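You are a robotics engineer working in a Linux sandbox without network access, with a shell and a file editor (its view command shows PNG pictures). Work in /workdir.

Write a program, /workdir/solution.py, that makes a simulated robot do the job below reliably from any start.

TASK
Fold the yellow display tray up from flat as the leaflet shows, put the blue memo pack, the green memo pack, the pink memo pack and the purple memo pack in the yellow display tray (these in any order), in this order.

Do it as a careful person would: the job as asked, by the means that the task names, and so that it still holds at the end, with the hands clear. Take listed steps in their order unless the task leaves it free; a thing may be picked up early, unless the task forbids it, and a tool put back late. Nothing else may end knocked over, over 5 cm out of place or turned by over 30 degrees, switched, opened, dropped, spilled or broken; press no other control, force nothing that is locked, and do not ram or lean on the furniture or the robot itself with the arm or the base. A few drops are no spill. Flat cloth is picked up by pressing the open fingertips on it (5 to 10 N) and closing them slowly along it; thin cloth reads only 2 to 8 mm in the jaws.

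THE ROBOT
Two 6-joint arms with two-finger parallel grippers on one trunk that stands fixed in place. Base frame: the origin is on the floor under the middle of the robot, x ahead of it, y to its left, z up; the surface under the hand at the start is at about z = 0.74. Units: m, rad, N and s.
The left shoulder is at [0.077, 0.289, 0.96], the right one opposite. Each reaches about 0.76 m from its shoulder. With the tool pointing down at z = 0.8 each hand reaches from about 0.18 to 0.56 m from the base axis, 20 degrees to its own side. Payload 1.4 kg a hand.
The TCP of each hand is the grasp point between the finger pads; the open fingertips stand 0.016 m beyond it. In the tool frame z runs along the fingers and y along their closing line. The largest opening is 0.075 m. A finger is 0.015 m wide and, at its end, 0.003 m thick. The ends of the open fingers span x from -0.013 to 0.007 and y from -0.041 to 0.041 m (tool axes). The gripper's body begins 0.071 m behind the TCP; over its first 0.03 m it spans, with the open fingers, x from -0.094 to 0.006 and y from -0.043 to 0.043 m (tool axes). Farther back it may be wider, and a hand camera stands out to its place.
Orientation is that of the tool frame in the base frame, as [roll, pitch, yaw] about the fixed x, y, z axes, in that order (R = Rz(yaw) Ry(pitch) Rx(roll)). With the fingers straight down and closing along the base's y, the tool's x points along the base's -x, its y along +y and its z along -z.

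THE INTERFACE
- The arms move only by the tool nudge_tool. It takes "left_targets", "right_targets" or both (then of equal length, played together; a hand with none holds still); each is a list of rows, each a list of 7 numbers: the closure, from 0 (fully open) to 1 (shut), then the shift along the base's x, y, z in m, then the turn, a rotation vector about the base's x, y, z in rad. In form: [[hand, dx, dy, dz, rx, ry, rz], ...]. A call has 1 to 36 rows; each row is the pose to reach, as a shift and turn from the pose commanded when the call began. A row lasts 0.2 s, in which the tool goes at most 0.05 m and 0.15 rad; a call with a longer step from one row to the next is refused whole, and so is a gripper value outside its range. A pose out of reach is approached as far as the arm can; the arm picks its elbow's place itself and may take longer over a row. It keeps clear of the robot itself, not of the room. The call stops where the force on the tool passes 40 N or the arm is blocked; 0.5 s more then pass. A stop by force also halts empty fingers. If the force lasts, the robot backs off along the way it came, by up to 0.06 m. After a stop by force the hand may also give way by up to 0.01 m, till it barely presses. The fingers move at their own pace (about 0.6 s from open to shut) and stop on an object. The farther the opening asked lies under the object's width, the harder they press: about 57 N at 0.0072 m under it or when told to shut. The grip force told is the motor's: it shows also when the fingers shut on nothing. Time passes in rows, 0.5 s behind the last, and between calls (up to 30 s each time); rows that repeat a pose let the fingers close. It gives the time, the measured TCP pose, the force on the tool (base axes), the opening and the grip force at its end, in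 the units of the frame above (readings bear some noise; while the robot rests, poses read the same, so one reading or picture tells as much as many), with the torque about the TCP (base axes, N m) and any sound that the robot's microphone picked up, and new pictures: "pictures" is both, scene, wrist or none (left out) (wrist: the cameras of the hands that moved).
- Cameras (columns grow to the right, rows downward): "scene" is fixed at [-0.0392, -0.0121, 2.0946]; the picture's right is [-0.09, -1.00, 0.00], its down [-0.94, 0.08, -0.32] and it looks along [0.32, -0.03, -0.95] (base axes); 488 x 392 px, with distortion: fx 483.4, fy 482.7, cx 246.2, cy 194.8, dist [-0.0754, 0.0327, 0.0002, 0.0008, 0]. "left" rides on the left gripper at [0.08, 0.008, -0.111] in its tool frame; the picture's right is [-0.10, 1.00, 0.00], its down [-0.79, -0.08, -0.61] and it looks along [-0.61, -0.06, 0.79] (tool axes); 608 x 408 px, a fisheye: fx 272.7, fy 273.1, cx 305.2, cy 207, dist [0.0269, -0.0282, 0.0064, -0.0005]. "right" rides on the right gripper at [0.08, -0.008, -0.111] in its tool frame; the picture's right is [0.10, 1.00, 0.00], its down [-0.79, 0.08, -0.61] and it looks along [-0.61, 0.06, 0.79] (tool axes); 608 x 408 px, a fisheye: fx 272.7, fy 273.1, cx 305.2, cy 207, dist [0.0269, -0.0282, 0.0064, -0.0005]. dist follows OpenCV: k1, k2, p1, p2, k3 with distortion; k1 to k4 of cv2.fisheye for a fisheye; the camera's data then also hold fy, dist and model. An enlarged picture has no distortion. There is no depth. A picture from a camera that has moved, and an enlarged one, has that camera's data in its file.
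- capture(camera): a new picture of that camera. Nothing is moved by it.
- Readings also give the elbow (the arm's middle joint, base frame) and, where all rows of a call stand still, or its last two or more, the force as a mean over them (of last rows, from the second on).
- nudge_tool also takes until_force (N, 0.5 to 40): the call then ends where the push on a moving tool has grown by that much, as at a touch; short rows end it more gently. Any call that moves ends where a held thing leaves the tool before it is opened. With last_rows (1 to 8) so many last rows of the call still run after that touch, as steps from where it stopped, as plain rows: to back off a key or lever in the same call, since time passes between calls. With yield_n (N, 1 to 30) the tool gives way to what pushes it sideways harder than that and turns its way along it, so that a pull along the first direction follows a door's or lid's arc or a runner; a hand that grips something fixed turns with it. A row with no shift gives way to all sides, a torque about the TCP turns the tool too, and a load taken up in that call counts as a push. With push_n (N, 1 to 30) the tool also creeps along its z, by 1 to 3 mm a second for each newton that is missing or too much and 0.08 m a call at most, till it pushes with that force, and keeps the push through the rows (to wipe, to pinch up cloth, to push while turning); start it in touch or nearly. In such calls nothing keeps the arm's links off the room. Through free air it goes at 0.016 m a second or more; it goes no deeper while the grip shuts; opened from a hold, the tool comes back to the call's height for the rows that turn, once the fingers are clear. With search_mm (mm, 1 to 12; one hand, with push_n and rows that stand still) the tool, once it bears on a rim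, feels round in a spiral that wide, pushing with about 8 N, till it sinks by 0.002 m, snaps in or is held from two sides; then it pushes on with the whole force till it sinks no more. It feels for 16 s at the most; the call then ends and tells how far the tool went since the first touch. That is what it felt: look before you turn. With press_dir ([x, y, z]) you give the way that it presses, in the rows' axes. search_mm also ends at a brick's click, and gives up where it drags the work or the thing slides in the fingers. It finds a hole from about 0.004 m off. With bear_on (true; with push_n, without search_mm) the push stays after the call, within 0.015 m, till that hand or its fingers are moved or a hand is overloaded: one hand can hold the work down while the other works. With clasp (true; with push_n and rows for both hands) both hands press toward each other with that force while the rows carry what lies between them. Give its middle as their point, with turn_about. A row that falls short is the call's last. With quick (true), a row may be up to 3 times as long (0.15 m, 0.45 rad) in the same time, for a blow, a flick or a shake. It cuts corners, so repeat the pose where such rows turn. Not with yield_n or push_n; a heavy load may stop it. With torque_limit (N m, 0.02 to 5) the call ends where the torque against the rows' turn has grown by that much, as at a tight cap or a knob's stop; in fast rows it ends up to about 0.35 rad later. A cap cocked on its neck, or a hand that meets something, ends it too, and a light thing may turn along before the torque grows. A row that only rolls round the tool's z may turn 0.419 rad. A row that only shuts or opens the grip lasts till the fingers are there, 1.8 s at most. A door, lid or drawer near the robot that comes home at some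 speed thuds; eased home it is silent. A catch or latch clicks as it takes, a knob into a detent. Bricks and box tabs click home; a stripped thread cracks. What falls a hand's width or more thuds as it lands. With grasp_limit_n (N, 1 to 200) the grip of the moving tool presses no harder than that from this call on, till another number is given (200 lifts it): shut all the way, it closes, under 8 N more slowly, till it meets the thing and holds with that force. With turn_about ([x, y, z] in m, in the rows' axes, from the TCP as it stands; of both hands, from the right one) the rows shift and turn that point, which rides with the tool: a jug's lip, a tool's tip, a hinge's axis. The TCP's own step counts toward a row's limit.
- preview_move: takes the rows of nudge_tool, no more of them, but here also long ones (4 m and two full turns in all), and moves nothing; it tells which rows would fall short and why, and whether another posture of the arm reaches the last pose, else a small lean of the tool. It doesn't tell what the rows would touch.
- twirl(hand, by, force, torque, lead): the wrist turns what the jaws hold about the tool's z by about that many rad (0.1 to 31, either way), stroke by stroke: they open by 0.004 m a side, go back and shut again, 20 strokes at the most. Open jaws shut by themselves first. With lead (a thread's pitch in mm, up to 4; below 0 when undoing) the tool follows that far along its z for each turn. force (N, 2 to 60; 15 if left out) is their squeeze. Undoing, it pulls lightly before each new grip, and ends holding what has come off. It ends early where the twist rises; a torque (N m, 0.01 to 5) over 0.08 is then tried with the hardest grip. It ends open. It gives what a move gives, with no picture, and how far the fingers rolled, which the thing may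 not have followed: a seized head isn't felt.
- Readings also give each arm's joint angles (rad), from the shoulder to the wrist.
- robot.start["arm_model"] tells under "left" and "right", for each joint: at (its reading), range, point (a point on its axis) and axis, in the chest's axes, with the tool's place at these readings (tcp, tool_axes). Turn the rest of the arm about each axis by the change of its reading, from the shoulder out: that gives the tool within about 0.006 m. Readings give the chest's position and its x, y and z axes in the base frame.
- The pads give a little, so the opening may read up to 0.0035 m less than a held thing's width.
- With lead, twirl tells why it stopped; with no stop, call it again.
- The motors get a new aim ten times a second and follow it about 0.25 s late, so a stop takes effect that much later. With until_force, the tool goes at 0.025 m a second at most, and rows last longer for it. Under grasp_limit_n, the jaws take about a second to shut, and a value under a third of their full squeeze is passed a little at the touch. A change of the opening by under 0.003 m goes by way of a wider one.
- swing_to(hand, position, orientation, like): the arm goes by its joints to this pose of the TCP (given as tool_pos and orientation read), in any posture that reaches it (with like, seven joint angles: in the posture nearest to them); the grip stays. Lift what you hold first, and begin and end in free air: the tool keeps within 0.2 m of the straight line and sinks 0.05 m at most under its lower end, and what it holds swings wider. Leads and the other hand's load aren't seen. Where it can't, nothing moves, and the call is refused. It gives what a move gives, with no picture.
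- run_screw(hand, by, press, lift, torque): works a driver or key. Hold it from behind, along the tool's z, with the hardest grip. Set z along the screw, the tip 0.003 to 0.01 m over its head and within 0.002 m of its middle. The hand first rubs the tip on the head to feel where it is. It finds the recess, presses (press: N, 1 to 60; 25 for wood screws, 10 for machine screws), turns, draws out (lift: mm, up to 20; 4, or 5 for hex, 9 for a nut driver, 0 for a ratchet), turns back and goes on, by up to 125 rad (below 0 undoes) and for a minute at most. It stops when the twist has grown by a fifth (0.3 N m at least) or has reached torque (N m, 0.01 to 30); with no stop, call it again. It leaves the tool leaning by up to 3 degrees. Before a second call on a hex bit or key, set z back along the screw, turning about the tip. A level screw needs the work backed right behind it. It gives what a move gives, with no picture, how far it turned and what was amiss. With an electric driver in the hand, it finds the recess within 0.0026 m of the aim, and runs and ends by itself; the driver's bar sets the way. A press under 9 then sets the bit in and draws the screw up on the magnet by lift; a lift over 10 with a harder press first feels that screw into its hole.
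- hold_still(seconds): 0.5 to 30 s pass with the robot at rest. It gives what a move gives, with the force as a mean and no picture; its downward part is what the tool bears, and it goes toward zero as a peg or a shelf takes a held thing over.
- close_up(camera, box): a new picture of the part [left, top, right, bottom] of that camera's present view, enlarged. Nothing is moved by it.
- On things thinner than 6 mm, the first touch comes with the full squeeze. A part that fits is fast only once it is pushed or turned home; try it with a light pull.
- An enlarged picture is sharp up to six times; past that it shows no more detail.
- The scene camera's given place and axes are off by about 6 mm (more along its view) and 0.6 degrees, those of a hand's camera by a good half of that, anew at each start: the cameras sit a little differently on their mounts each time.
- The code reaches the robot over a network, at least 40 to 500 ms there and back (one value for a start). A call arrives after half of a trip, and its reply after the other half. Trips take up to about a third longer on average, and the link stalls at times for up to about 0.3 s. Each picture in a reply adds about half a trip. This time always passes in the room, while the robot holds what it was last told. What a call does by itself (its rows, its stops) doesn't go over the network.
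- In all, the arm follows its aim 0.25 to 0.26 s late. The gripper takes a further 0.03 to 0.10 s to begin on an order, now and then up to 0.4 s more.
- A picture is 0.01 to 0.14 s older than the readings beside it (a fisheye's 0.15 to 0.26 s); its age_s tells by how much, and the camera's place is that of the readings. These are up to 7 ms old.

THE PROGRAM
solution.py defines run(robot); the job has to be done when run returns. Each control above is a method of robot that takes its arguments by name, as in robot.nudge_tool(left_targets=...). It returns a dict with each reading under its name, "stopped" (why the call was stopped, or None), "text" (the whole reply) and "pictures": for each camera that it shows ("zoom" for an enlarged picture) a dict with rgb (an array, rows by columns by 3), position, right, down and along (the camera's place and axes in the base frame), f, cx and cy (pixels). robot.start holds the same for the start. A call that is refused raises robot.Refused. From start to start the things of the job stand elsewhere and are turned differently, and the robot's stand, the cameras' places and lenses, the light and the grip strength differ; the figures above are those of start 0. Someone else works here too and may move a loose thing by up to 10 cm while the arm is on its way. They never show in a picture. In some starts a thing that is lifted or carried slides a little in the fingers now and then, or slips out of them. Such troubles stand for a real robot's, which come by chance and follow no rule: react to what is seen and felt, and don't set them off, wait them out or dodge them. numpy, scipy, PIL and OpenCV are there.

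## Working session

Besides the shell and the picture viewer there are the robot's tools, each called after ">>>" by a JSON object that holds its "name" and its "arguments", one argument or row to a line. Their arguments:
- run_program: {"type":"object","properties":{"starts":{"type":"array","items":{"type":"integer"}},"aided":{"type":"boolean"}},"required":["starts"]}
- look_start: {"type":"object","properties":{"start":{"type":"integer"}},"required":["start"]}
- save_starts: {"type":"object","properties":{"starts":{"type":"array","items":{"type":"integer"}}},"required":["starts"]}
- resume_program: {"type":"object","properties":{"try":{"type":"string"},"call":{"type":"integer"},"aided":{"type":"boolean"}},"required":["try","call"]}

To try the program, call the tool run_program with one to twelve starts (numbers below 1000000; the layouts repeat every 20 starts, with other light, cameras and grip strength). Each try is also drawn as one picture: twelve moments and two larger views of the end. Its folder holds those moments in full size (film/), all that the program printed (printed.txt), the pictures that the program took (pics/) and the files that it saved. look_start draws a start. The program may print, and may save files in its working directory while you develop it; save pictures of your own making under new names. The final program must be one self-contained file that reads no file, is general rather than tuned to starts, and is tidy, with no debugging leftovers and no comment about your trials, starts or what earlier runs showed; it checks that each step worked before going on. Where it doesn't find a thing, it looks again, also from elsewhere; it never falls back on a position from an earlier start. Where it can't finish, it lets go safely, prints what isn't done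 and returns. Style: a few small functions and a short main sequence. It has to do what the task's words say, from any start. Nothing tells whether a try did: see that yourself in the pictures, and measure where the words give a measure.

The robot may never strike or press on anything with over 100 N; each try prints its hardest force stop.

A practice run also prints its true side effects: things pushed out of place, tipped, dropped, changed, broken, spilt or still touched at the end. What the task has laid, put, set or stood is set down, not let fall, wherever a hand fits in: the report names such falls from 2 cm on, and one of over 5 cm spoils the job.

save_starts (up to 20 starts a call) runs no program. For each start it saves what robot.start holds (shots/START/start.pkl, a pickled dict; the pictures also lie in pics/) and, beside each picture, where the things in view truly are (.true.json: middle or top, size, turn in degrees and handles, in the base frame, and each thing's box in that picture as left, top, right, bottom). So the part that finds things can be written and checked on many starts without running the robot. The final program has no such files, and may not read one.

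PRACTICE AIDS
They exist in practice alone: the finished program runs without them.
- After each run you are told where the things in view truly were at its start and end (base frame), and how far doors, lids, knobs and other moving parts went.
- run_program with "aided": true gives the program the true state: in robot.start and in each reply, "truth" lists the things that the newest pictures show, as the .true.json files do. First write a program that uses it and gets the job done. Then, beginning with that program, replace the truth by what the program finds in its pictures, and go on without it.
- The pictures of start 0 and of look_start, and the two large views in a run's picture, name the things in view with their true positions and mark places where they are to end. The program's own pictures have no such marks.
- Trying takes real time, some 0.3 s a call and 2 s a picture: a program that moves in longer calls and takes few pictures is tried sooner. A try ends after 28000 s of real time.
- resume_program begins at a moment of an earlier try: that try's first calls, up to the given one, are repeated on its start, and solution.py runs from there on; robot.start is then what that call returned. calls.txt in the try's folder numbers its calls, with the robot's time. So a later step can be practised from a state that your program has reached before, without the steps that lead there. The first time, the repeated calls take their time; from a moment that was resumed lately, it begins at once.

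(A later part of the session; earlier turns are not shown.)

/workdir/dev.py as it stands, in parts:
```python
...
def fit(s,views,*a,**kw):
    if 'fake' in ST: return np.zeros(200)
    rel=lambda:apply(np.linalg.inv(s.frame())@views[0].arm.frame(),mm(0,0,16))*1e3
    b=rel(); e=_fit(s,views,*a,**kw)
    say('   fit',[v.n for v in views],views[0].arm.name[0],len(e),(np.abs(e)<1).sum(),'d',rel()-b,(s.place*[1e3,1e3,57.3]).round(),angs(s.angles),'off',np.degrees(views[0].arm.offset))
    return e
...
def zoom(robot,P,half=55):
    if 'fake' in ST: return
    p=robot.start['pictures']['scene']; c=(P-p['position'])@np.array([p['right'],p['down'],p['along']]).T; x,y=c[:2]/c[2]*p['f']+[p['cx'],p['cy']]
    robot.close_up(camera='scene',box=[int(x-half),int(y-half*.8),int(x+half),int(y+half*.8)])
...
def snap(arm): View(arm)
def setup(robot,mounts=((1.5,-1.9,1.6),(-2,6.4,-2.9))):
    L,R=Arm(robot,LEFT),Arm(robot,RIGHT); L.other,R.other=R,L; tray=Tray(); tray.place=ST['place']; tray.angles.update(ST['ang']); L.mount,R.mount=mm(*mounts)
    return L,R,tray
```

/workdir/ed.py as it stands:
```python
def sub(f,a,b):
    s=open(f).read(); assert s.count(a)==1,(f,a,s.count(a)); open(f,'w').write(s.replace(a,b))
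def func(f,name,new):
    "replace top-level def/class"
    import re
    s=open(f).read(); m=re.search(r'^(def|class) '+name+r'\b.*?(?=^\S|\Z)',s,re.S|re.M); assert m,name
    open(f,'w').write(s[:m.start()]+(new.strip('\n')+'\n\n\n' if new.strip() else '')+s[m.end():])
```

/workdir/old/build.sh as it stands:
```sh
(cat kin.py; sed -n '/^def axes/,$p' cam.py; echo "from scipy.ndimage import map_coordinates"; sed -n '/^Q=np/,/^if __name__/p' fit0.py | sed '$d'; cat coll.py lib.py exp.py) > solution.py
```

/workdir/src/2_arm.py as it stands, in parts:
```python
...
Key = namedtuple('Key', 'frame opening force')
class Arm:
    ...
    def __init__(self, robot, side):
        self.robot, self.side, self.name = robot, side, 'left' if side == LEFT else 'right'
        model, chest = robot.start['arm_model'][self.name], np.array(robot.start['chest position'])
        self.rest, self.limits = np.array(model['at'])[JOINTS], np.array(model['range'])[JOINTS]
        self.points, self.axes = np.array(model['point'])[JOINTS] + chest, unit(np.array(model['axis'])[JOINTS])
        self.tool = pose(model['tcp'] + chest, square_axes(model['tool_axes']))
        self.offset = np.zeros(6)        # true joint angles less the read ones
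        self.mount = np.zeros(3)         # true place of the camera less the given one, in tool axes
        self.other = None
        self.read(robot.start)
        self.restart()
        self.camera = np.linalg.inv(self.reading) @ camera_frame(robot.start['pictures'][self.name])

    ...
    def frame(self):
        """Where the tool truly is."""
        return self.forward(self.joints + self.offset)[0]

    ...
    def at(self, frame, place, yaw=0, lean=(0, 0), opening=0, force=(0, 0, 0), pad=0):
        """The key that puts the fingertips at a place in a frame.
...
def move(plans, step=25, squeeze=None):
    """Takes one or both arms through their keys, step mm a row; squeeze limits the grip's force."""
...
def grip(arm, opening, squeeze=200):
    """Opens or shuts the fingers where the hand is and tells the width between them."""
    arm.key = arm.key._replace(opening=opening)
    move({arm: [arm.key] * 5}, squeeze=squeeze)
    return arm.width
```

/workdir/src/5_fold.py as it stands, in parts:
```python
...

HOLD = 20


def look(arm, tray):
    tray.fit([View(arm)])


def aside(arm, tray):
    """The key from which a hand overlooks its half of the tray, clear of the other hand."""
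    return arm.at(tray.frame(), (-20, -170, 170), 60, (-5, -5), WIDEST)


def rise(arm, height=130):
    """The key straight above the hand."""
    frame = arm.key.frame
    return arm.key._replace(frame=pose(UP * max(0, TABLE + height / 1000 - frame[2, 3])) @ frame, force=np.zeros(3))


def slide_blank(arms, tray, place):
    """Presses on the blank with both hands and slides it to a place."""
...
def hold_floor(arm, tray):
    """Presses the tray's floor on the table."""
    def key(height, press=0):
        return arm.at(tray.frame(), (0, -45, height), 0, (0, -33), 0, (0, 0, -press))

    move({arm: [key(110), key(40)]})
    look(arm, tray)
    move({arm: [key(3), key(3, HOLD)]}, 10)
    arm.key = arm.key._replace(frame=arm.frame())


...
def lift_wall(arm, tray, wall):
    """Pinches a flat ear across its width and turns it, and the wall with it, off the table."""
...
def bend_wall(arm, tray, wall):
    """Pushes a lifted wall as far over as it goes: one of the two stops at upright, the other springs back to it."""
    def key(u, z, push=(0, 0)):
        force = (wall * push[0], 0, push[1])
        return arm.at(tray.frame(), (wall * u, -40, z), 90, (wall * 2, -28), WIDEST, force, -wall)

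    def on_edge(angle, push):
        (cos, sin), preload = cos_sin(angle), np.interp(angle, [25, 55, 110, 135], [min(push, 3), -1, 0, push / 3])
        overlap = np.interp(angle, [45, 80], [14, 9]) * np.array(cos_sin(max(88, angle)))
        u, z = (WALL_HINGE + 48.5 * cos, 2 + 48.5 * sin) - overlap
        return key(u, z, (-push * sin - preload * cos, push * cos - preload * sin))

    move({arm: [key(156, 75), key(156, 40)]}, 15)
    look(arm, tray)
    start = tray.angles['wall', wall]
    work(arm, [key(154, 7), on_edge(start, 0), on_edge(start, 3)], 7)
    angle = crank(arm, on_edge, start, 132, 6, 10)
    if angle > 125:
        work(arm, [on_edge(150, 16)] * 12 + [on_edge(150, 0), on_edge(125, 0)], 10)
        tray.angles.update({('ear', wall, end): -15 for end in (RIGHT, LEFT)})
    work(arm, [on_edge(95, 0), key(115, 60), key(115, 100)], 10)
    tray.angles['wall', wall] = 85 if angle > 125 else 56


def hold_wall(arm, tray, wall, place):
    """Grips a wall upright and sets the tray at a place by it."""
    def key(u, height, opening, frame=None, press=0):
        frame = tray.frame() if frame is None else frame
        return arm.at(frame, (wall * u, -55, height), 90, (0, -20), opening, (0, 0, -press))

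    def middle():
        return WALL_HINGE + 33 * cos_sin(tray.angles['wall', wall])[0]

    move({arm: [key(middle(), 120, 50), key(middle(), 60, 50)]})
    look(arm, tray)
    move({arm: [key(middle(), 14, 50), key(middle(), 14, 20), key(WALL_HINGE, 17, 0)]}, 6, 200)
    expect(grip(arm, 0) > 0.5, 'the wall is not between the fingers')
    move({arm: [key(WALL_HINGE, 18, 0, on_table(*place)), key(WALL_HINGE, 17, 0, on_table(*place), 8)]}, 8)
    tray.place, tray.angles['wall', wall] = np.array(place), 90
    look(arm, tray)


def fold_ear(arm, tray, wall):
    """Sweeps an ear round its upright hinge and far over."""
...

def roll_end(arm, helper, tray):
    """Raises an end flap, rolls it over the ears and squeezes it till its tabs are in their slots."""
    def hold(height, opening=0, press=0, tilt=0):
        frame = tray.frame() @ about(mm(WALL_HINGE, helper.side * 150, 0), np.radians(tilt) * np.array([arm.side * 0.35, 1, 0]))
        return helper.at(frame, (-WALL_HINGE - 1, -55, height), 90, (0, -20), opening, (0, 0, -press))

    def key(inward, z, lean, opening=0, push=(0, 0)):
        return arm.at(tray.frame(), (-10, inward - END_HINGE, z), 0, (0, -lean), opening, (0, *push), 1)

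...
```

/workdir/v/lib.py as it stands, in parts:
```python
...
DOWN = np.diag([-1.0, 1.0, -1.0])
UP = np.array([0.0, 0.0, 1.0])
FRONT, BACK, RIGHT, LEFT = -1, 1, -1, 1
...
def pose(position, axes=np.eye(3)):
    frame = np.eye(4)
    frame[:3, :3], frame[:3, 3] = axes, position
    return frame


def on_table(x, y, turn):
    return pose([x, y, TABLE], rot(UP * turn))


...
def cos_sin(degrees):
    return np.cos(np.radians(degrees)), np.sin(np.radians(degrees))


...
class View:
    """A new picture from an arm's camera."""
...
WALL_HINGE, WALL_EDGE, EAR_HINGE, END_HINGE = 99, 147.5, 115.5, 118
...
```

```bash
cd /workdir && cat dev.py exp.py dry.py build.sh show.sh
```

```text
# ---- development only
import pickle, traceback
np.set_printoptions(precision=1,suppress=True,linewidth=220)
LOG=open('log.txt','w'); ST={'ang':{},'packs':{},'views':[]}; ARMS=[]
def say(*a): print(re.sub(r'(?<=\S) +',' ',re.sub(r'\.(?=[ \]])','',' '.join(map(str,a)))).replace('[ ','[').replace(' z0 t0',''),file=LOG,flush=True)
SG0={'front':-1,'back':1,'right':-1,'left':1}
def hname(n):
    w=n.split(); SG={k:v*ST['flip'] for k,v in SG0.items()}
    if w[-1]=='ear': return ('ear',SG[w[1]],SG[w[0]])
    if len(w)==2: return ('wall',SG[w[0]])
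    return ('top' if w[2]=='top' else w[1],SG[w[0]])
def short(k): return {'wall':lambda:'fb'[k[1]>0]+'w','ear':lambda:'rl'[k[2]>0]+'fb'[k[1]>0]+'e'}.get(k[0],lambda:'rl'[k[1]>0]+k[0][0].upper())()
def angs(d): return ' '.join(f'{short(k)}={d[k]:.0f}' for k in HINGES if k in d and abs(d[k])>1.5)
def note(r):
    ST['r']=r
    if 'truth' not in r: return
    num=0;T={t['name'][20:]:t for t in r['truth'] if 'tray' in t['name']}
    for t in r['truth']:
        if 'pack' in t['name']: ST['packs'][t['name'].split()[0]]=t
    if '' in T and 'flip' not in ST: ST['flip']=-1 if T['']['yaw']>0 else 1
    for n,t in T.items():
        if 'now' in t: ST['ang'][hname(n)]=t['now']
    if '' in T:
        c=T[''];ST['c']=c; ST['place']=np.r_[c['centre'][:2],np.radians((c['yaw']+180)%180-90)]
def tstat(): return f"T{(ST['place']*[1e3,1e3,57.3]).round()} z{ST['c']['centre'][2]*1e3-741:.0f} t{ST['c']['tilt']} {angs(ST['ang'])}" if 'c' in ST else ''
def balls(a,q,width):
    T=np.eye(4);P=[];A=[]
    for p,ax,an in zip(a.points,a.axes,q-a.rest): P.append(apply(T,p));A.append(T[:3,:3]@ax);T=T@about(p,ax*an)
    T=T@a.tool; w=width/2
    B=[(0,s*(w+3),8,7) for s in(1,-1)]+[(-14,s*(w+4),-16,17) for s in(1,-1)]+[(x,s*(w+8),-52,18) for s in(1,-1) for x in(-8,-44,-80)]
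    B+=[(x,y,-80,17) for x in(-6,-44,-82) for y in(-32,0,32)]+[(-82,0,-102,18)]+[(-44,0,z,31) for z in(-105,-135,-165,-185)]
    B+=[(x,0,-125,10) for x in(5,30,55)]+[(92,0,-126,27)]
    B=np.array(B,float)/1e3; C=list(apply(T,B[:,:3])); r=list(B[:,3])
    w0=apply(T,mm(-44,0,-168)); out=A[4]*np.sign(A[4]@(P[4]-w0))
    C+=[w0+out*0.066,(P[3]+w0)/2+out*0.04,P[3]+A[3]*0.015,P[3]-A[3]*0.015]; r+=[0.036,0.033,0.036,0.036]
    d=P[3]-P[2]; up=unit(np.cross(d,A[3])); e=P[2]+up*0.058+d*0.057
    for f in np.linspace(0,0.85,6): C.append(e+(P[3]-e)*f); r.append(0.038)
    for f in np.linspace(0,1,6): C.append(P[1]+(P[2]-P[1])*f); r.append(0.042)
    return np.array(C),np.array(r)
def gap(a,b):
    D=np.linalg.norm(a[0][:,None]-b[0][None],axis=2)-a[1][:,None]-b[1][None]
    return round(D.min()*1e3),tuple(map(int,np.unravel_index(D.argmin(),D.shape)))
class Spy:
    def __init__(s,robot):
        s.robot=robot; s.start=dict(robot.start); s.Refused=robot.Refused; s.n=0; note(s.start); s.start['pictures']=dict(s.start.get('pictures',{}))
        if 'left_tool_pos' not in s.start: s.start={**robot.hold_still(seconds=.5),**s.start}; s.n+=1
        for c in('scene','left','right'):
            if c not in s.start['pictures']: r=robot.capture(camera=c); s.n+=1; note(r); s.start['pictures'].update(r['pictures'])
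    def __getattr__(s,name):
        def call(**kw):
            r=getattr(s.robot,name)(**kw); s.n+=1; ST['n']=s.n; note(r)
            extra=[l for l in r['text'].split('\n') if l and not l.startswith(('clock','left_','right_','chest','left joints','right joints','stops so far'))]
            if extra and name not in('capture','close_up'): say('  !!',s.n,name,extra)
            return r
        return call
_init=Arm.__init__
def init(s,*a): _init(s,*a); ARMS.append(s)
Arm.__init__=init
_move=move
def move(plans,*a,**kw):
    paths=fill_in({m:[m.key]+k for m,k in plans.items()},25,.09); q={m:m.joints for m in ARMS}; w={m:m.width for m in ARMS}; worst=body=(999,); lim=(9,)
    for i in range(len(next(iter(paths.values())))):
        for m,p in paths.items():
            q[m],ok=m.inverse(p[i].frame,q[m]); w[m]=p[i].opening; d=np.minimum(q[m]-m.limits[:,0],m.limits[:,1]-q[m]); lim=min(lim,(float(d.min().round(2)) if ok else -1,m.name,int(d.argmin())+1,i))
            C,r=(b[:-12] for b in balls(m,q[m],w[m])); g=np.linalg.norm(np.maximum(np.abs(C-[-.83,0,.84])-[1,.43,.025],0),axis=1)-r; body=min(body,(round(g.min()*1e3),m.name,int(g.argmin()),i))
        worst=min(worst,gap(*[balls(m,q[m],w[m]) for m in ARMS])+(i,))
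    who=[f.name+':'+str(f.lineno) for f in traceback.extract_stack()[:-1] if f.name not in('grip','work')][-1]
    brace=traceback.extract_stack()[-2].name=='work'
    if worst[0]<15: say('  GAP',who,worst)
    if body[0]<-4: say('  GAP BODY',who,body)
    if lim[0]<0.08: say('  LIMIT',who,lim)
    ST['plan']=q
    try: _move(plans,*a,**kw)
    finally:
        W=on_table(*ST['tray'].place) if 'tray' in ST else np.eye(4); r=ST['r']
        say(ST.get('n'),who,*[f"{m.name[0].upper()}{(apply(np.linalg.inv(W)@m.frame(),mm(2,0,16))*1e3).round()} e{(change(plans[m][-1].frame,m.frame())[:3]*1e3@W[:3,:3]).round()} F{(np.array(r[m.name+'_contact_force'])@W[:3,:3]).round()} w{m.width:.1f}" for m in list(plans)[:1 if brace else 2]],tstat())
_vinit=View.__init__
def vinit(s,arm):
    _vinit(s,arm); s.n=ST['n']; t=ST.get('tray')
    ST['views'].append(dict(n=s.n,name=arm.name,reply={k:v for k,v in ST['r'].items() if k!='pictures'},lens={k:v for k,v in s.lens.items() if k!='rgb'},offset=arm.offset.copy(),mount=arm.mount.copy(),tplace=ST.get('place'),tang=dict(ST['ang']),place=t and t.place.copy(),ang=t and dict(t.angles),who=[f.name for f in traceback.extract_stack()[-5:-1]],png=cv2.imencode('.png',np.asarray(s.lens['rgb']))[1]))
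View.__init__=vinit
_tinit=Tray.__init__
def tinit(s,*a): _tinit(s,*a); ST['tray']=s
Tray.__init__=tinit
_fit=Tray.fit
def fit(s,views,*a,**kw):
    if 'fake' in ST: return np.zeros(200)
    rel=lambda:apply(np.linalg.inv(s.frame())@views[0].arm.frame(),mm(0,0,16))*1e3
    b=rel(); e=_fit(s,views,*a,**kw)
    say('   fit',[v.n for v in views],views[0].arm.name[0],len(e),(np.abs(e)<1).sum(),'d',rel()-b,(s.place*[1e3,1e3,57.3]).round(),angs(s.angles),'off',np.degrees(views[0].arm.offset))
    return e
Tray.fit=fit
def zoom(robot,P,half=55):
    if 'fake' in ST: return
    p=robot.start['pictures']['scene']; c=(P-p['position'])@np.array([p['right'],p['down'],p['along']]).T; x,y=c[:2]/c[2]*p['f']+[p['cx'],p['cy']]
    robot.close_up(camera='scene',box=[int(x-half),int(y-half*.8),int(x+half),int(y+half*.8)])
def devrun(f):
    def run(robot):
        try: f(Spy(robot))
        except Exception: say(traceback.format_exc()); print('EXC')
        finally:
            if 'fake' not in ST: pickle.dump(({k:v for k,v in robot.start.items() if k!='pictures'},ST['views']),open('views.pkl','wb'))
    return run
def snap(arm): View(arm)
def setup(robot,mounts=((1.5,-1.9,1.6),(-2,6.4,-2.9))):
    L,R=Arm(robot,LEFT),Arm(robot,RIGHT); L.other,R.other=R,L; tray=Tray(); tray.place=ST['place']; tray.angles.update(ST['ang']); L.mount,R.mount=mm(*mounts)
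    return L,R,tray
def run(robot):
    L,R,tray=setup(robot); arms=L,R
    def survey(*arms):
        move({a:[rise(a),aside(a,tray)] for a in arms}); tray.fit([View(a) for a in arms])
    survey(L,R)
    slide_blank(arms,tray,ST.get('goal',(0.35,0.0,0)))
    survey(L,R)
    hold_floor(L,tray)
    for wall in(FRONT,BACK):
        lift_wall(R,tray,wall); bend_wall(R,tray,wall); survey(R)
    survey(L,R)
    hold_wall(L,tray,BACK,(0.35,0,0))
    for wall in(FRONT,BACK): fold_ear(R,tray,wall)
    survey(R); zoom(robot,tray.frame()[:3,3],90)
import sys,json,pickle,os
src=open('solution.py').read(); os.chdir('v'); exec(compile(src,'solution.py','exec')); os.chdir('..')
n=int(sys.argv[1])%20
class Fake:
    Refused=KeyError
    def __init__(s):
        s.start=pickle.load(open(f'shots/{n}/start.pkl','rb')); s.start['truth']=json.load(open(f'shots/{n}/pics/000_scene.true.json'))['things']; s.r=dict(s.start,text='clock',stopped=None); del s.r['truth']
    def nudge_tool(s,**kw):
        for a in ARMS:
            if a.name+'_targets' not in kw: continue
            q=ST['plan'][a];T=a.forward(q)[0]; s.r[a.name+'_tool_pos']=T[:3,3]; s.r[a.name+'_orientation']=Rotation.from_matrix(T[:3,:3]).as_euler('xyz'); s.r[a.name+'_joint angles']=np.insert(q,2,0); s.r[a.name+'_grip_width']=0.075*(1-kw[a.name+'_targets'][-1][0])
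        return s.r
    def hold_still(s,**kw): return s.r
    def capture(s,**kw): return s.r
def expect(*a): pass
ST['fake']=1
if len(sys.argv)>2: ST['goal']=np.array(eval(sys.argv[2]))
run(Fake())
T=open('v/log.txt').read()
print('\n'.join(l for l in T.split('\n') if 'GAP' in l or 'LIMIT' in l) or 'dry ok'); print(T[T.find('Traceback'):] if 'Traceback' in T else '')
if [ "$1" = final ]; then cat src/*.py > solution.py; else (cat src/*.py dev.py exp.py; echo 'run=devrun(run)') > solution.py; fi
D=$(ls -d runs/${2}* | tail -1); awk -v n=${1:-0} '($1+0>=n){p=1} p' $D/log.txt | grep -v '^    \|^  File\|^Traceback'
```

```bash
cd /workdir && cat runs/039*/log.txt | cut -c1-220; ls runs | tail -8
```

```text
1 survey:737 L[-20 170 169] e[-0 0 -1] F[-1 -0 1] w75.0 R[-20 -170 169] e[0 0 -1] F[-6 1 -2] w75.0 T[407 -28 15] 
   fit [2, 3] l 511 495 d [0.1 4.5 1.1] [407 -31 16] off [0.1 -0.1 -0.1 0.9 -0.2 0.4]
4 slide_blank:464 L[-22 100 39] e[-2 0 -1] F[1 0 2] w0.0 R[-21 -99 39] e[-1 1 -1] F[1 -1 1] w0.0 T[407 -28 15] 
   fit [5, 6] l 384 383 d [4.7 3.2 -0.9] [404 -31 16] off [-0.2 -0.1 0.1 1 0.1 0 ]
7 slide_blank:466 L[-34 147 39] e[1 0 -1] F[-0 -0 -2] w0.0 R[-90 -49 39] e[0 -3 -1] F[-1 -1 -2] w0.0 T[359 -2 0] 
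   fit [8, 9] l 386 384 d [-4.8 4.7 -1 ] [357 -4 1] off [-0.4 -0 0.4 0.7 -0.2 -0.3]
10 survey:737 L[-20 171 170] e[0 1 0] F[-1 -2 -2] w74.8 R[-20 -171 169] e[0 -1 -1] F[-3 -1 -2] w74.8 T[359 -2 0] 
   fit [11, 12] l 535 523 d [-2.1 -3.2 1.1] [357 -5 1] off [-0 -0.1 0.2 0.7 -0.9 0 ]
13 hold_floor:476 L[-2 46 39] e[-2 1 -1] F[0 0 1] w0.0 T[359 -2 0] 
   fit [14] l 168 167 d [2.6 3 -1.4] [357 -6 1] off [-0.1 -0.1 0.1 0.6 -0.1 -0.2]
15 hold_floor:478 L[-4 48 0] e[-4 3 -3] F[1 3 23] w0.0 T[359 -3 0] 
16 lift_wall:496 R[-126 -184 36] e[-1 1 1] F[1 -0 2] w58.0 T[359 -3 0] 
   fit [17] r 194 191 d [2.1 -7.1 0.7] [356 -2 1] off [-0.3 -0.4 -0.1 1.1 2.3 1.7]
18 lift_wall:498 R[-125 -185 13] e[-0 0 1] F[1 -1 2] w58.0 T[359 -3 0] 
   fit [19] r 184 181 d [0.1 -0.2 0.1] [356 -2 1] off [-0.3 -0.4 -0.1 1.1 2.4 1.6]
20 lift_wall:500 R[-124 -185 4] e[1 0 4] F[-1 -0 13] w57.9 T[359 -3 0] 
21 lift_wall:501 R[-120 -185 2] e[2 -0 2] F[-4 -1 8] w37.0 T[359 -3 1] 
22 lift_wall:502 R[-120 -185 2] e[2 0 2] F[0 -1 13] w37.0 T[359 -3 1] 
23 lift_wall:503 R[-115 -187 21] e[-0 -2 3] F[-5 -1 3] w37.0 T[359 -3 1] fw=49
24 lift_wall:505 R[-118 -186 25] e[-3 -1 7] F[-3 -1 3] w49.9 T[359 -3 1] fw=21
25 lift_wall:506 R[-106 -186 55] e[0 -1 -1] F[4 1 -0] w50.1 T[359 -3 1] fw=21
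26 bend_wall:536 R[-117 -41 43] e[1 -0 1] F[2 -1 3] w75.0 T[359 -3 1] fw=21
   fit [27] r 154 151 d [-4 -0.1 -1.6] [357 -2 1] fw=21 off [-0.2 -0.2 0 1.3 2 1.7]
28 bend_wall:539 R[-102 -38 10] e[4 3 3] F[-5 -2 1] w75.0 T[359 -3 1] fw=21
29 crank:516 R[-96 -38 20] e[4 2 3] F[-6 0 -5] w75.0 T[359 -3 1] fw=33
30 crank:516 R[-90 -38 29] e[-1 2 -1] F[-5 1 -7] w75.0 T[359 -3 1] fw=47
31 crank:516 R[-82 -38 36] e[-2 2 -2] F[-6 0 -6] w75.0 T[359 -3 1] fw=58
32 crank:516 R[-71 -39 41] e[-0 1 -1] F[-8 -1 -2] w75.0 T[359 -3 1] fw=73
33 crank:516 R[-59 -40 43] e[1 1 0] F[-9 -2 0] w75.0 T[359 -3 1] fw=88
34 crank:516 R[-56 -40 41] e[-6 0 0] F[-10 -2 4] w75.0 T[359 -3 1] fw=92
35 crank:516 R[-48 -41 41] e[-2 -0 1] F[-9 -2 5] w75.0 T[359 -3 1] fw=103
36 crank:516 R[-37 -41 36] e[3 -1 0] F[-7 -3 7] w75.0 T[359 -3 1] fw=124
37 crank:516 R[-37 -40 27] e[-5 -0 -3] F[-6 -2 5] w75.0 T[359 -3 1] fw=134
38 bend_wall:542 R[-58 -48 27] e[-18 -7 -8] F[2 2 -2] w75.0 T[360 -3 1] fw=93
39 bend_wall:544 R[-78 -42 100] e[-1 -1 -2] F[1 -1 -2] w75.0 T[360 -3 1] fw=76
40 survey:737 R[-22 -171 170] e[-2 -1 -0] F[-5 -1 -1] w75.0 T[360 -3 1] fw=76
   fit [41] r 209 182 d [0 5.5 1.2] [357 -6 1] fw=75 lfe=-15 off [-0 -0.3 -0.2 1.2 1.7 1.8]
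42 lift_wall:496 R[124 -185 33] e[-1 0 -2] F[1 1 1] w58.0 T[360 -3 1] fw=76
   fit [43] r 117 113 d [0.1 1.4 -1.1] [357 -6 1] fw=75 lfe=-15 off [-0 -0.2 -0.1 1.1 1.5 1.8]
44 lift_wall:498 R[125 -186 12] e[0 -1 0] F[1 0 2] w58.0 T[360 -3 1] fw=76
   fit [45] r 112 105 d [0.1 1.2 0.2] [357 -8 1] fw=76 lfe=-15 off [0 -0.2 -0.1 1.1 1.8 1.9]
46 lift_wall:500 R[124 -183 4] e[-1 2 4] F[-0 1 9] w58.0 T[360 -3 1] fw=76
47 lift_wall:501 R[123 -182 3] e[1 3 3] F[4 1 2] w37.0 T[360 -3 1] fw=76
48 lift_wall:502 R[122 -183 1] e[0 1 1] F[-1 1 7] w37.0 T[360 -3 1] fw=76
49 lift_wall:503 R[113 -181 22] e[1 4 1] F[2 1 3] w37.0 T[360 -3 1] fw=76 bw=60
50 lift_wall:505 R[115 -184 27] e[3 1 6] F[2 1 4] w49.9 T[360 -3 1] z1 t0 fw=76 bw=28
51 lift_wall:506 R[106 -185 57] e[-0 0 1] F[-4 -1 0] w49.9 T[360 -3 1] fw=76 bw=28
52 bend_wall:536 R[118 -39 41] e[-0 1 -0] F[-0 0 2] w72.9 T[360 -3 1] fw=76 bw=28
   fit [53] r 89 88 d [-0.7 -2.1 -1.9] [356 -8 1] fw=76 lfe=-15 bw=28 off [0 -0.1 -0.1 1.4 2.2 2 ]
54 bend_wall:539 R[102 -42 12] e[-2 -1 -0] F[9 1 -2] w73.2 T[360 -3 1] fw=76 bw=35
55 crank:516 R[92 -41 23] e[-5 -1 1] F[10 1 -4] w73.2 T[360 -3 1] fw=76 bw=51
56 crank:516 R[83 -41 30] e[-2 -1 -3] F[10 1 -5] w73.3 T[360 -3 1] fw=76 bw=66
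57 crank:516 R[67 -42 35] e[-7 -1 -6] F[10 2 -4] w73.3 T[360 -3 1] fw=76 bw=84
58 crank:516 R[58 -45 34] e[1 -5 -8] F[9 2 -4] w73.3 T[356 -5 -1] fw=76 bw=89
59 crank:516 R[56 -45 34] e[7 -5 -7] F[11 0 -3] w73.3 T[356 -5 -1] fw=76 bw=92
60 crank:516 R[49 -47 33] e[4 -7 -5] F[8 -1 -2] w73.5 T[353 -5 -2] fw=76 bw=96
61 crank:516 R[49 -47 32] e[11 -6 -2] F[9 -1 1] w73.3 T[353 -5 -2] fw=76 bw=96
62 crank:516 R[48 -47 32] e[10 -6 -3] F[10 -0 2] w73.5 T[353 -5 -2] fw=76 bw=96
63 crank:516 R[47 -47 31] e[11 -7 -2] F[12 0 3] w73.6 T[353 -5 -2] fw=76 bw=96
64 crank:516 R[48 -47 31] e[12 -7 -1] F[9 -2 1] w73.6 T[353 -5 -2] fw=76 bw=96
65 bend_wall:544 R[75 -40 99] e[-2 -0 -2] F[-2 0 -3] w72.9 T[353 -5 -2] fw=76 bw=55
66 survey:737 R[-20 -170 171] e[-1 0 1] F[3 2 1] w72.9 T[353 -5 -2] fw=76 bw=55
   fit [67] r 194 174 d [14.1 2 0.5] [353 -8 -1] fw=72 lfe=-15 bw=56 off [0.2 -0.1 -0.2 0.6 2.3 1.2]
68 survey:737 L[-21 171 170] e[-1 1 -0] F[4 -1 0] w75.0 R[-18 -170 170] e[2 -0 -0] F[4 1 1] w72.9 T[347 14 -1] fw=76 bw=55
   fit [69, 70] l 445 406 d [8.1 -20.1 -1.3] [349 9 -1] fw=72 bw=56 off [-0.1 0.1 0.1 -0.1 -0.4 -0 ]
71 hold_wall:557 L[116 57 58] e[-1 2 -2] F[0 -0 1] w49.9 T[347 14 -1] fw=76 bw=55
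   fit [72] l 75 72 d [1.6 -0.9 -0.4] [348 10 -1] fw=72 bw=57 off [-0.1 0.1 0.1 -0.1 -0.5 0.1]
73 hold_wall:559 L[101 55 19] e[2 0 2] F[5 -1 0] w3.2 T[349 16 -2] fw=76 bw=87
74 hold_wall:560 L[100 55 18] e[1 0 1] F[2 -0 5] w3.2 T[349 16 -2] fw=76 bw=87
75 hold_wall:561 L[98 48 16] e[-3 2 -1] F[-4 4 10] w3.3 T[346 9 -2] fw=76 bw=86
   fit [76] l 17 17 d [3.4 -1.7 2 ] [348 1 -1] fw=72 bw=90 off [-0.2 -0 -0.1 -0.4 -0.7 0.6]
77 fold_ear:575 R[-127 -162 71] e[-0 1 1] F[-0 0 3] w0.0 T[346 9 -2] fw=75 bw=86
   fit [78] r 108 92 d [6.1 -8.8 -0.7] [346 6 -2] fw=72 bw=88 off [-0.7 -0.2 -0.1 0.8 2.6 1.4]
80 fold_ear:577 R[-70 -69 23] e[-3 1 -1] F[3 3 -1] w0.0 T[346 9 -2] fw=73 rfe=150 bw=86
81 fold_ear:578 R[-46 -102 100] e[-1 1 0] F[-1 -0 -3] w0.0 T[346 8 -2] fw=71 rfe=82 bw=86
82 fold_ear:575 R[126 -163 69] e[-0 1 -1] F[1 1 2] w0.0 T[346 8 -2] fw=71 rfe=82 bw=86
   fit [83] r 109 93 d [-1.4 7.5 0.2] [346 2 -2] fw=72 rfe=82 bw=87 off [-0.5 -0.3 -0.1 1 1.9 1.7]
85 fold_ear:577 R[69 -72 25] e[2 -2 1] F[-5 -4 0] w0.0 T[346 8 -2] fw=71 rfe=82 bw=86 rbe=148
86 fold_ear:578 R[43 -102 100] e[-1 1 -1] F[-0 1 -1] w0.0 T[347 8 -2] fw=71 rfe=82 bw=86 rbe=81
87 survey:737 R[-19 -171 171] e[0 -1 1] F[4 2 1] w75.0 T[347 8 -2] fw=71 rfe=82 bw=86 rbe=81
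   fit [88] r 202 179 d [-1.1 -2.8 -0 ] [347 5 -2] fw=67 rfe=82 bw=85 rbe=82 off [-0.6 -0.3 -0.1 0.9 1.8 1.8]
032_start10
033_start10
034_start10
035_start10
036_start10
037_start10
038_start10
039_start10
```

View /workdir/start0/pics/000_scene.png

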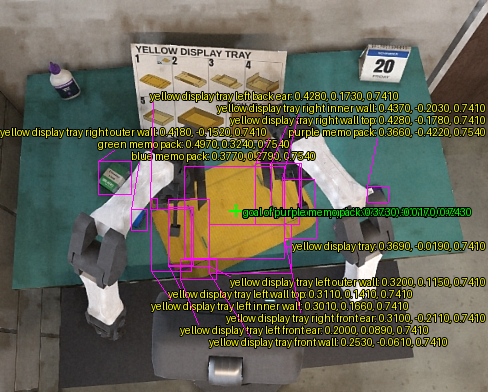

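```bash
cd /workdir && for r in 033 034; do echo == $r; grep -n 'crank\|bend_wall' runs/$r*/log.txt | head -16 | cut -c1-200; done; ls runs/034*; 
```

```text
== 033
24:31 bend_wall:542 R[-118 -41 42] e[0 -0 1] F[2 -1 3] w75.0 T[358 -3 1] fw=21
26:33 bend_wall:546 R[-102 -37 10] e[4 3 4] F[-5 -2 1] w75.0 L[-6 45 1] e[-2 0 1] F[2 0 16] w0.0 T[358 -3 1] fw=21
27:34 crank:522 R[-98 -37 19] e[3 3 2] F[-5 -0 -5] w75.0 L[-9 46 -2] e[-5 2 -2] F[4 2 25] w0.0 T[358 -3 1] fw=32
28:35 crank:522 R[-92 -37 27] e[-2 3 -1] F[-5 2 -6] w75.0 L[-6 45 1] e[-2 0 0] F[1 2 20] w0.0 T[358 -3 1] fw=43
29:36 crank:522 R[-88 -38 32] e[-5 2 -1] F[-6 1 -8] w72.5 L[-6 45 -1] e[-2 0 -1] F[-0 3 26] w0.0 T[358 -3 1] fw=51
30:37 crank:522 R[-87 -38 34] e[-6 2 -1] F[-7 -0 -5] w66.9 L[-8 46 -1] e[-4 2 -1] F[5 -2 19] w0.0 T[358 -3 1] fw=56
31:38 crank:522 R[-83 -38 38] e[-3 2 2] F[-9 -1 -2] w63.4 L[-9 46 -2] e[-5 2 -2] F[1 -1 25] w0.0 T[358 -3 1] fw=64
32:39 crank:522 R[-68 -39 43] e[6 1 6] F[-9 -3 2] w55.9 L[-9 46 -0] e[-5 2 -1] F[7 -2 18] w0.0 T[358 -3 1] fw=88
33:40 crank:522 R[-64 -39 40] e[5 1 6] F[-8 -3 4] w34.9 L[-6 45 0] e[-2 1 -0] F[-0 2 22] w0.0 T[359 -3 1] fw=110
34:41 crank:522 R[-62 -38 37] e[5 2 6] F[-6 -4 7] w28.3 L[-7 46 -0] e[-4 2 -1] F[7 -2 16] w0.0 T[360 -3 1] fw=120
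35:42 crank:522 R[-55 -39 32] e[8 1 4] F[-7 -3 6] w28.3 L[-8 46 -1] e[-4 2 -1] F[1 -0 21] w0.0 T[360 -3 1] fw=132
36:43 crank:522 R[-52 -39 28] e[4 1 8] F[-7 -4 12] w28.3 L[-7 46 -0] e[-3 2 -1] F[4 -1 17] w0.0 T[360 -3 1] fw=140 rfe=-10 lfe=-10
37:44 crank:522 R[-51 -39 27] e[3 1 8] F[-4 -2 15] w28.3 L[-5 45 -0] e[-1 1 -1] F[-0 2 23] w0.0 T[360 -3 1] fw=142 rfe=-17 lfe=-17
38:45 crank:522 R[-51 -39 26] e[4 1 7] F[-4 -2 14] w28.3 L[-7 46 -0] e[-3 2 -1] F[5 -2 17] w0.0 T[360 -3 1] fw=144 rfe=-21 lfe=-21
39:46 crank:522 R[-51 -39 26] e[4 1 7] F[-4 -2 14] w28.3 L[-6 46 -0] e[-2 1 -1] F[1 0 21] w0.0 T[360 -3 1] fw=145 rfe=-24 lfe=-24
40:47 crank:522 R[-50 -39 25] e[4 1 6] F[-5 -3 14] w28.3 L[-8 46 -0] e[-4 2 -1] F[6 -2 16] w0.0 T[360 -3 1] fw=146 rfe=-27 lfe=-27
== 034
24:31 bend_wall:542 R[-118 -41 42] e[0 -1 1] F[2 -1 3] w75.0 T[358 -2 1] fw=21
26:33 bend_wall:546 R[-102 -40 10] e[4 0 3] F[-6 -3 2] w75.0 T[358 -2 1] fw=21
27:34 crank:522 R[-97 -39 19] e[3 1 2] F[-6 -1 -5] w75.0 T[358 -2 1] fw=32
28:35 crank:522 R[-90 -40 28] e[-0 1 -1] F[-5 1 -7] w75.0 T[358 -2 1] fw=46
29:36 crank:522 R[-82 -40 34] e[-1 0 -2] F[-6 0 -8] w75.0 T[358 -2 1] fw=58
30:37 crank:522 R[-72 -41 39] e[0 -1 -2] F[-8 -3 -3] w75.0 T[358 -2 1] fw=73
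31:38 crank:522 R[-59 -41 42] e[2 -1 -0] F[-11 -2 -1] w75.0 T[358 -2 1] fw=88
32:39 crank:522 R[-56 -42 40] e[-6 -1 -1] F[-10 -2 2] w75.0 T[358 -2 1] fw=92
33:40 crank:522 R[-48 -43 40] e[-1 -2 0] F[-9 -2 2] w75.0 T[358 -2 1] fw=104
34:41 crank:522 R[-37 -43 36] e[2 -2 -0] F[-8 -3 5] w75.0 T[358 -2 1] fw=124
35:42 crank:522 R[-32 -43 30] e[-1 -2 2] F[-7 -4 9] w75.0 T[358 -2 1] fw=136 rfe=-2 lfe=-2
36:43 crank:522 R[-32 -43 30] e[-1 -2 1] F[-6 -5 8] w75.0 T[358 -2 1] fw=136 rfe=-4 lfe=-4
37:44 bend_wall:548 R[-58 -42 100] e[-0 -2 -1] F[-1 -0 -3] w75.0 T[358 -2 1] fw=85 rfe=-16 lfe=-16
50:59 bend_wall:542 R[119 -41 42] e[0 -0 0] F[0 -0 2] w72.9 T[359 -2 1] fw=85 rfe=-16 lfe=-16 bw=27
52:61 bend_wall:546 R[103 -42 10] e[-1 -2 -1] F[8 1 -3] w73.2 T[359 -2 1] fw=85 rfe=-16 lfe=-16 bw=32
53:62 crank:522 R[93 -42 23] e[-5 -1 2] F[10 2 -4] w73.3 T[359 -2 1] fw=85 rfe=-16 lfe=-16 bw=50
calls.txt
film
film.png
log.txt
pics
printed.txt
solution.py
views.pkl
```

```bash
cd /workdir && ls runs/039*/ runs/039*/film runs/039*/pics | head -80; cat pics.py mont.py ed.py off.py
```

```text
runs/039_start10/:
calls.txt
film
film.png
log.txt
pics
printed.txt
solution.py
views.pkl

runs/039_start10/film:
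00_0s.png
01_16s.png
02_39s.png
03_58s.png
04_68s.png
05_88s.png
06_100s.png
07_124s.png
08_141s.png
09_160s.png
10_200s.png
11_213s.png

runs/039_start10/pics:
000_left.json
000_left.png
000_right.json
000_right.png
000_scene.json
000_scene.png
002_left.json
002_left.png
003_right.json
003_right.png
006_left.json
006_left.png
007_right.json
007_right.png
010_left.json
010_left.png
011_right.json
011_right.png
013_left.json
013_left.png
014_right.json
014_right.png
017_left.json
017_left.png
021_right.json
021_right.png
023_right.json
023_right.png
034_right.json
034_right.png
053_right.json
053_right.png
055_right.json
055_right.png
058_right.json
058_right.png
069_right.json
069_right.png
086_right.json
086_right.png
089_left.json
089_left.png
090_right.json
090_right.png
092_left.json
092_left.png
097_left.json
097_left.png
100_right.json
100_right.png
106_right.json
106_right.png
113_right.json
113_right.png
114_zoom.json
"pics.py run cols scale n..  : montage of logged wrist views by call number"
import sys,pickle,glob,cv2,numpy as np
from PIL import Image
d=sorted(glob.glob('runs/'+(sys.argv[1] if sys.argv[1]!='-' else '')+'*'))[-1]; st,V=pickle.load(open(d+'/views.pkl','rb')); cols=int(sys.argv[2]); s=float(sys.argv[3]); T=[]
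for a in sys.argv[4:]:
    lo,hi=(a.split('-')*2)[:2]
    for v in V:
        if int(lo)<=v['n']<=int(hi):
            im=cv2.resize(cv2.imdecode(v['png'],1),None,fx=s,fy=s,interpolation=cv2.INTER_AREA); cv2.putText(im,f"{v['n']}{v['name'][0]}",(2,14),0,0.5,(255,60,60),1); T.append(im)
T+=[T[0]*0]*(-len(T)%cols)
Image.fromarray(np.vstack([np.hstack(T[i:i+cols]) for i in range(0,len(T),cols)])).save('v/a.png')
import sys
from PIL import Image, ImageDraw
def mont(out,files,cols,scale=1.0):
    ims=[Image.open(f).convert('RGB') for f in files]
    ims=[i.resize((int(i.width*scale),int(i.height*scale)),Image.LANCZOS) for i in ims]
    w=max(i.width for i in ims);h=max(i.height for i in ims)
    W=Image.new('RGB',(w*cols,h*((len(ims)+cols-1)//cols)))
    for j,i in enumerate(ims):
        ImageDraw.Draw(i).text((3,3),'/'.join(files[j].split('/')[-3::2]),fill=(255,0,0))
        W.paste(i,((j%cols)*w,(j//cols)*h))
    W.save(out)
if __name__=='__main__':
    mont(sys.argv[1],sys.argv[4:],int(sys.argv[2]),float(sys.argv[3]))
def sub(f,a,b):
    s=open(f).read(); assert s.count(a)==1,(f,a,s.count(a)); open(f,'w').write(s.replace(a,b))
def func(f,name,new):
    "replace top-level def/class"
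    import re
    s=open(f).read(); m=re.search(r'^(def|class) '+name+r'\b.*?(?=^\S|\Z)',s,re.S|re.M); assert m,name
    open(f,'w').write(s[:m.start()]+(new.strip('\n')+'\n\n\n' if new.strip() else '')+s[m.end():])
import sys,json,pickle,os
os.system('cat src/*.py dev.py > v/lib.py'); os.chdir('v'); exec(compile(open('lib.py').read(),'v/lib.py','exec')); os.chdir('..')
class Still:
    def __init__(s,n): s.start=pickle.load(open(f'shots/{n}/start.pkl','rb'))
def two(n=0):
    r=Still(n); return Arm(r,LEFT),Arm(r,RIGHT)
def solve(a,k):
    q=a.joints
    for s in(.25,.5,.75,1): q,ok=a.inverse(between(a.frame(),k.frame,s),q)
    return q,(np.minimum(q-a.limits[:,0],a.limits[:,1]-q).min() if ok else -1)
def pair(L,kl,R,kr):
    (a,ma),(b,mb)=solve(L,kl),solve(R,kr); return gap(balls(L,a,kl.opening),balls(R,b,kr.opening))[0],round(float(ma),2),round(float(mb),2)
import glob
def logged(run):
    d=sorted(glob.glob('runs/'+(run if run!='-' else '')+'*'))[-1]; st,V=pickle.load(open(d+'/views.pkl','rb')); n=int(d.split('start')[1])
    r=Still(n%20); arms={a.name:a for a in(Arm(r,LEFT),Arm(r,RIGHT))}; out={}
    for w in V:
        v=View.__new__(View); a=v.arm=arms[w['name']]; v.lens=w['lens']; v.rgb=cv2.imdecode(w['png'],1).astype(np.float32); v.n=w['n']; v.w=w
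        v.joints=solve(a,Key(camera_frame(v.lens)@np.linalg.inv(a.camera),0,0))[0]; v.in_tool=pose(w['mount'])@a.camera; out[v.n]=v
    return out
```

```bash
cd /workdir
cat > v/e.py <<'EOF'
from ed import *
f='src/5_fold.py'
sub(f,"np.interp(angle, [25, 55, 110, 135], [min(push, 3), -1, 0, push / 3])","np.interp(angle, [25, 55, 90], [min(push, 3), -1, 0])")
sub(f,"[on_edge(150, 16)] * 12","[on_edge(150, 18)] * 12")
sub(f,"""    move({arm: [key(3), key(3, HOLD)]}, 10)
    arm.key = arm.key._replace(frame=arm.frame())""","""    move({arm: [key(3), key(3, 20)]}, 10)
    arm.key = arm.hold = arm.key._replace(frame=arm.frame())""")
sub(f,"HOLD = 20\n\n\n","")
func(f,'work','''
def work(arm, keys, step, squeeze=None):
    """Moves a hand while the other one, which holds the tray down, pushes against it."""
    hold = arm.other.hold
    braces = [hold._replace(force=hold.force - key.force.clip(-9, 9) * [0.8, 0.8, key.force[2] > 0]) for key in keys]
    move({arm: keys, arm.other: braces}, step, squeeze)
''')
sub(f,"""key(WALL_HINGE, 17, 0, on_table(*place), 8)]}, 8)
""","""key(WALL_HINGE, 17, 0, on_table(*place), 10)]}, 8)
    arm.hold = arm.key
""")
func(f,'roll_end','''
def raise_flap(arm, tray, wall):
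    """Gets a finger under an end flap, while the other hand tips the tray by its wall, and bends the flap up."""
    def key(radius, angle=0, height=0, push=0):
        cos, sin = cos_sin(angle)
        place = (wall * 50, -END_HINGE - radius * cos, radius * sin + height)
        return arm.at(tray.frame(), place, 0, (0, angle / 4 - 42), 40, (0, push * sin, push * cos), -1)

    helper = arm.other
    tipped = Key(pose(UP * 0.03) @ helper.hold.frame, 0, np.zeros(3))
    move({arm: [key(118, height=110), key(118, height=35)]})
    look(arm, tray)
    move({arm: [key(118, height=7)], helper: [tipped]}, 8)
    move({arm: [key(90, height=7), key(88, 14)]}, 6)
    work(arm, [key(88, angle, push=1 + angle / 40) for angle in range(20, 101, 10)], 8)
    work(arm, [key(88, angle) for angle in (80, 60, 40)] + [key(125, 35), key(125, 35, 50)], 12)
    tray.angles['outer', arm.side] = 48


def roll_flap(arm, tray):
    """Pushes a raised flap upright, rolls it over the ears and squeezes it till its tabs are in their slots."""
    def key(angle, push=1, back=0, height=0):
        outer = np.interp(angle, [start, start + 115 - bent[0]], [bent[0], 90])
        top = outer + min(90, 0.55 * (angle - outer))
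        (cos, sin), lean = cos_sin(angle), np.interp(angle, [140, 230], [25, 0])
        out, z = np.array(cos_sin(np.array([outer, top, angle, angle - 90]))) @ [48, 8, 32, 1.5]
        opening = np.interp(angle, [160, 190, 230, 270], [62, 50, 34, 12])
        force = push * np.interp(angle, [110, 180, 220, 260], [3, 5, 6, 0]) * np.array([0, max(sin, 0), cos])
        return arm.at(tray.frame(), (0, -END_HINGE - out - back, z + 1.5 + height), 0, (0, -lean), opening, force, 1)

    bent = [tray.angles[name, arm.side] for name in ('outer', 'top', 'inner')]
    start = sum(bent)
    move({arm: [key(start, 0, 25, 50), key(start, 0, 25)]}, 15)
    look(arm, tray)
    for angle in np.linspace(start, 270, 12):
        work(arm, [key(angle)], 6)
        snap(arm)
    grip(arm, 0, 30)
    snap(arm)
    grip(arm, 40)
    move({arm: [rise(arm)]}, 12)
    tray.angles.update({(name, arm.side): 90 for name in ('outer', 'top', 'inner')})
''')
sub('src/2_arm.py',"        self.other = None\n","        self.other = self.hold = None    # the other arm, and the key with which this one holds the tray\n")
EOF
PYTHONPATH=. python3 v/e.py
cat > exp.py <<'EOF'
def run(robot):
    L,R,tray=setup(robot); arms=L,R
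    def survey(*arms):
        move({a:[rise(a),aside(a,tray)] for a in arms}); tray.fit([View(a) for a in arms])
    survey(L,R)
    slide_blank(arms,tray,ST.get('goal',(0.35,0.0,0)))
    survey(L,R)
    hold_floor(L,tray)
    for wall in(FRONT,BACK):
        lift_wall(R,tray,wall); bend_wall(R,tray,wall); survey(R)
    move({L:[L.key._replace(force=np.zeros(3)),rise(L,50)]},10)
    survey(L,R)
    hold_wall(L,tray,BACK,(0.35,0,0))
    for wall in(FRONT,BACK): fold_ear(R,tray,wall)
    survey(R); raise_flap(R,tray,BACK); roll_flap(R,tray); survey(R);  zoom(robot,tray.frame()[:3,3],90)
EOF
sh build.sh; python3 dry.py 10
```

```text
  GAP BODY bend_wall:534 (-5, 'right', 5, 8)
```

>>> {"name": "run_program", "arguments": {
  "starts": [10],
  "aided": true
}}

```text
start 10: the program ran to its end; ended at 284 s after 129 calls; force stops 1, the hardest at 40 N; side effects: display back is still touched; picture: runs/040_start10/film.png
truly, at the start (base frame, m): yellow display tray middle [0.407, -0.028, 0.741], turned -75.0 degrees; blue memo pack middle [0.265, 0.334, 0.754], turned 126.0 degrees; yellow display tray inside top [0.411, -0.027, 0.743], turned -75.0 degrees; green memo pack middle [0.515, 0.284, 0.754], turned 143.0 degrees; pink memo pack middle [0.274, -0.313, 0.754], turned -170.0 degrees; purple memo pack middle [0.532, -0.32, 0.754], turned -156.0 degrees; yellow display tray front wall middle [0.288, -0.06, 0.741], turned to 0.0 degrees (shut 90.0, open 0.0); yellow display tray right front ear middle [0.331, -0.214, 0.741], turned to 0.0 degrees (shut 90.0, open 0.0); yellow display tray left front ear middle [0.249, 0.095, 0.741], turned to 0.0 degrees (shut 90.0, open 0.0); yellow display tray right outer wall middle [0.444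, -0.166, 0.741], turned to 0.0 degrees (shut 90.0, open 0.0); yellow display tray right wall top middle [0.451, -0.192, 0.741], turned to 0.0 degrees (shut 90.0, open 0.0); yellow display tray left outer wall middle [0.371, 0.109, 0.741], turned to 0.0 degrees (shut 90.0, open 0.0); yellow display tray left wall top middle [0.364, 0.136, 0.741], turned to 0.0 degrees (shut 90.0, open 0.0); yellow display tray right inner wall middle [0.458, -0.218, 0.741], turned to 0.0 degrees (shut 90.0, open 0.0); yellow display tray left inner wall middle [0.357, 0.162, 0.741], turned to 0.0 degrees (shut 90.0, open 0.0); yellow display tray back wall middle [0.526, 0.004, 0.741], turned to 0.0 degrees (shut 90.0, open 0.0)
truly, at the end (base frame, m): yellow display tray middle [0.34, 0.005, 0.741], turned -90.0 degrees; blue memo pack middle [0.265, 0.334, 0.754], turned 126.0 degrees; yellow display tray inside top [0.344, 0.005, 0.743], turned -90.0 degrees; green memo pack middle [0.515, 0.284, 0.754], turned 143.0 degrees; pink memo pack middle [0.274, -0.313, 0.754], turned -170.0 degrees; purple memo pack middle [0.532, -0.32, 0.754], turned -156.0 degrees; yellow display tray back wall middle [0.44, 0.005, 0.766], turned to 87.0 degrees (shut 90.0, open 0.0); yellow display tray left back ear middle [0.441, 0.165, 0.764], turned to -0.0 degrees (shut 90.0, open 0.0); yellow display tray left outer wall middle [0.341, 0.148, 0.742], turned to 0.4 degrees (shut 90.0, open 0.0); yellow display tray right inner wall middle [0.339, -0.122, 0.8], turned to 32.5 degrees (shut 90.0, open 0.0); yellow display tray right wall top middle [0.339, -0.141, 0.783], turned to 57.2 degrees (shut 90.0, open 0.0); yellow display tray left wall top middle [0.341, 0.175, 0.742], turned to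 -0.0 degrees (shut 90.0, open 0.0); yellow display tray right front ear middle [0.282, -0.114, 0.769], turned to 83.8 degrees (shut 90.0, open 0.0); yellow display tray right outer wall middle [0.339, -0.128, 0.76], turned to 51.8 degrees (shut 90.0, open 0.0); yellow display tray left inner wall middle [0.341, 0.202, 0.742], turned to -0.0 degrees (shut 90.0, open 0.0); yellow display tray front wall middle [0.239, 0.006, 0.766], turned to 84.2 degrees (shut 90.0, open 0.0)
truly, parts that move: yellow display tray front wall turns from 90 (shut) to 0 (open) degrees: 0 at the start, 0 to 135.6 on the way, 84.2 at the end; yellow display tray right front ear turns from 90 (shut) to 0 (open) degrees: 0 at the start, -13.7 to 150.7 on the way, 83.8 at the end; yellow display tray left front ear turns from 90 (shut) to 0 (open) degrees: 0 at the start, -13.7 to 0.1 on the way, -13.7 at the end; yellow display tray right outer wall turns from 90 (shut) to 0 (open) degrees: 0 at the start, 0 to 90.9 on the way, 51.8 at the end; yellow display tray right wall top turns from 90 (shut) to 0 (open) degrees: 0 at the start, -0.2 to 99.6 on the way, 57.2 at the end; yellow display tray left outer wall turns from 90 (shut) to 0 (open) degrees: 0 at the start, 0 to 0.5 on the way, 0.4 at the end; yellow display tray left wall top turns from 90 (shut) to 0 (open) degrees: 0 at the start, 0 to 0 on the way, -0 at the end; yellow display tray right inner wall turns from 90 (shut) to 0 (open) degrees: 0 at the start, 0 to 60.5 on the way, 32.5 at the end
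```

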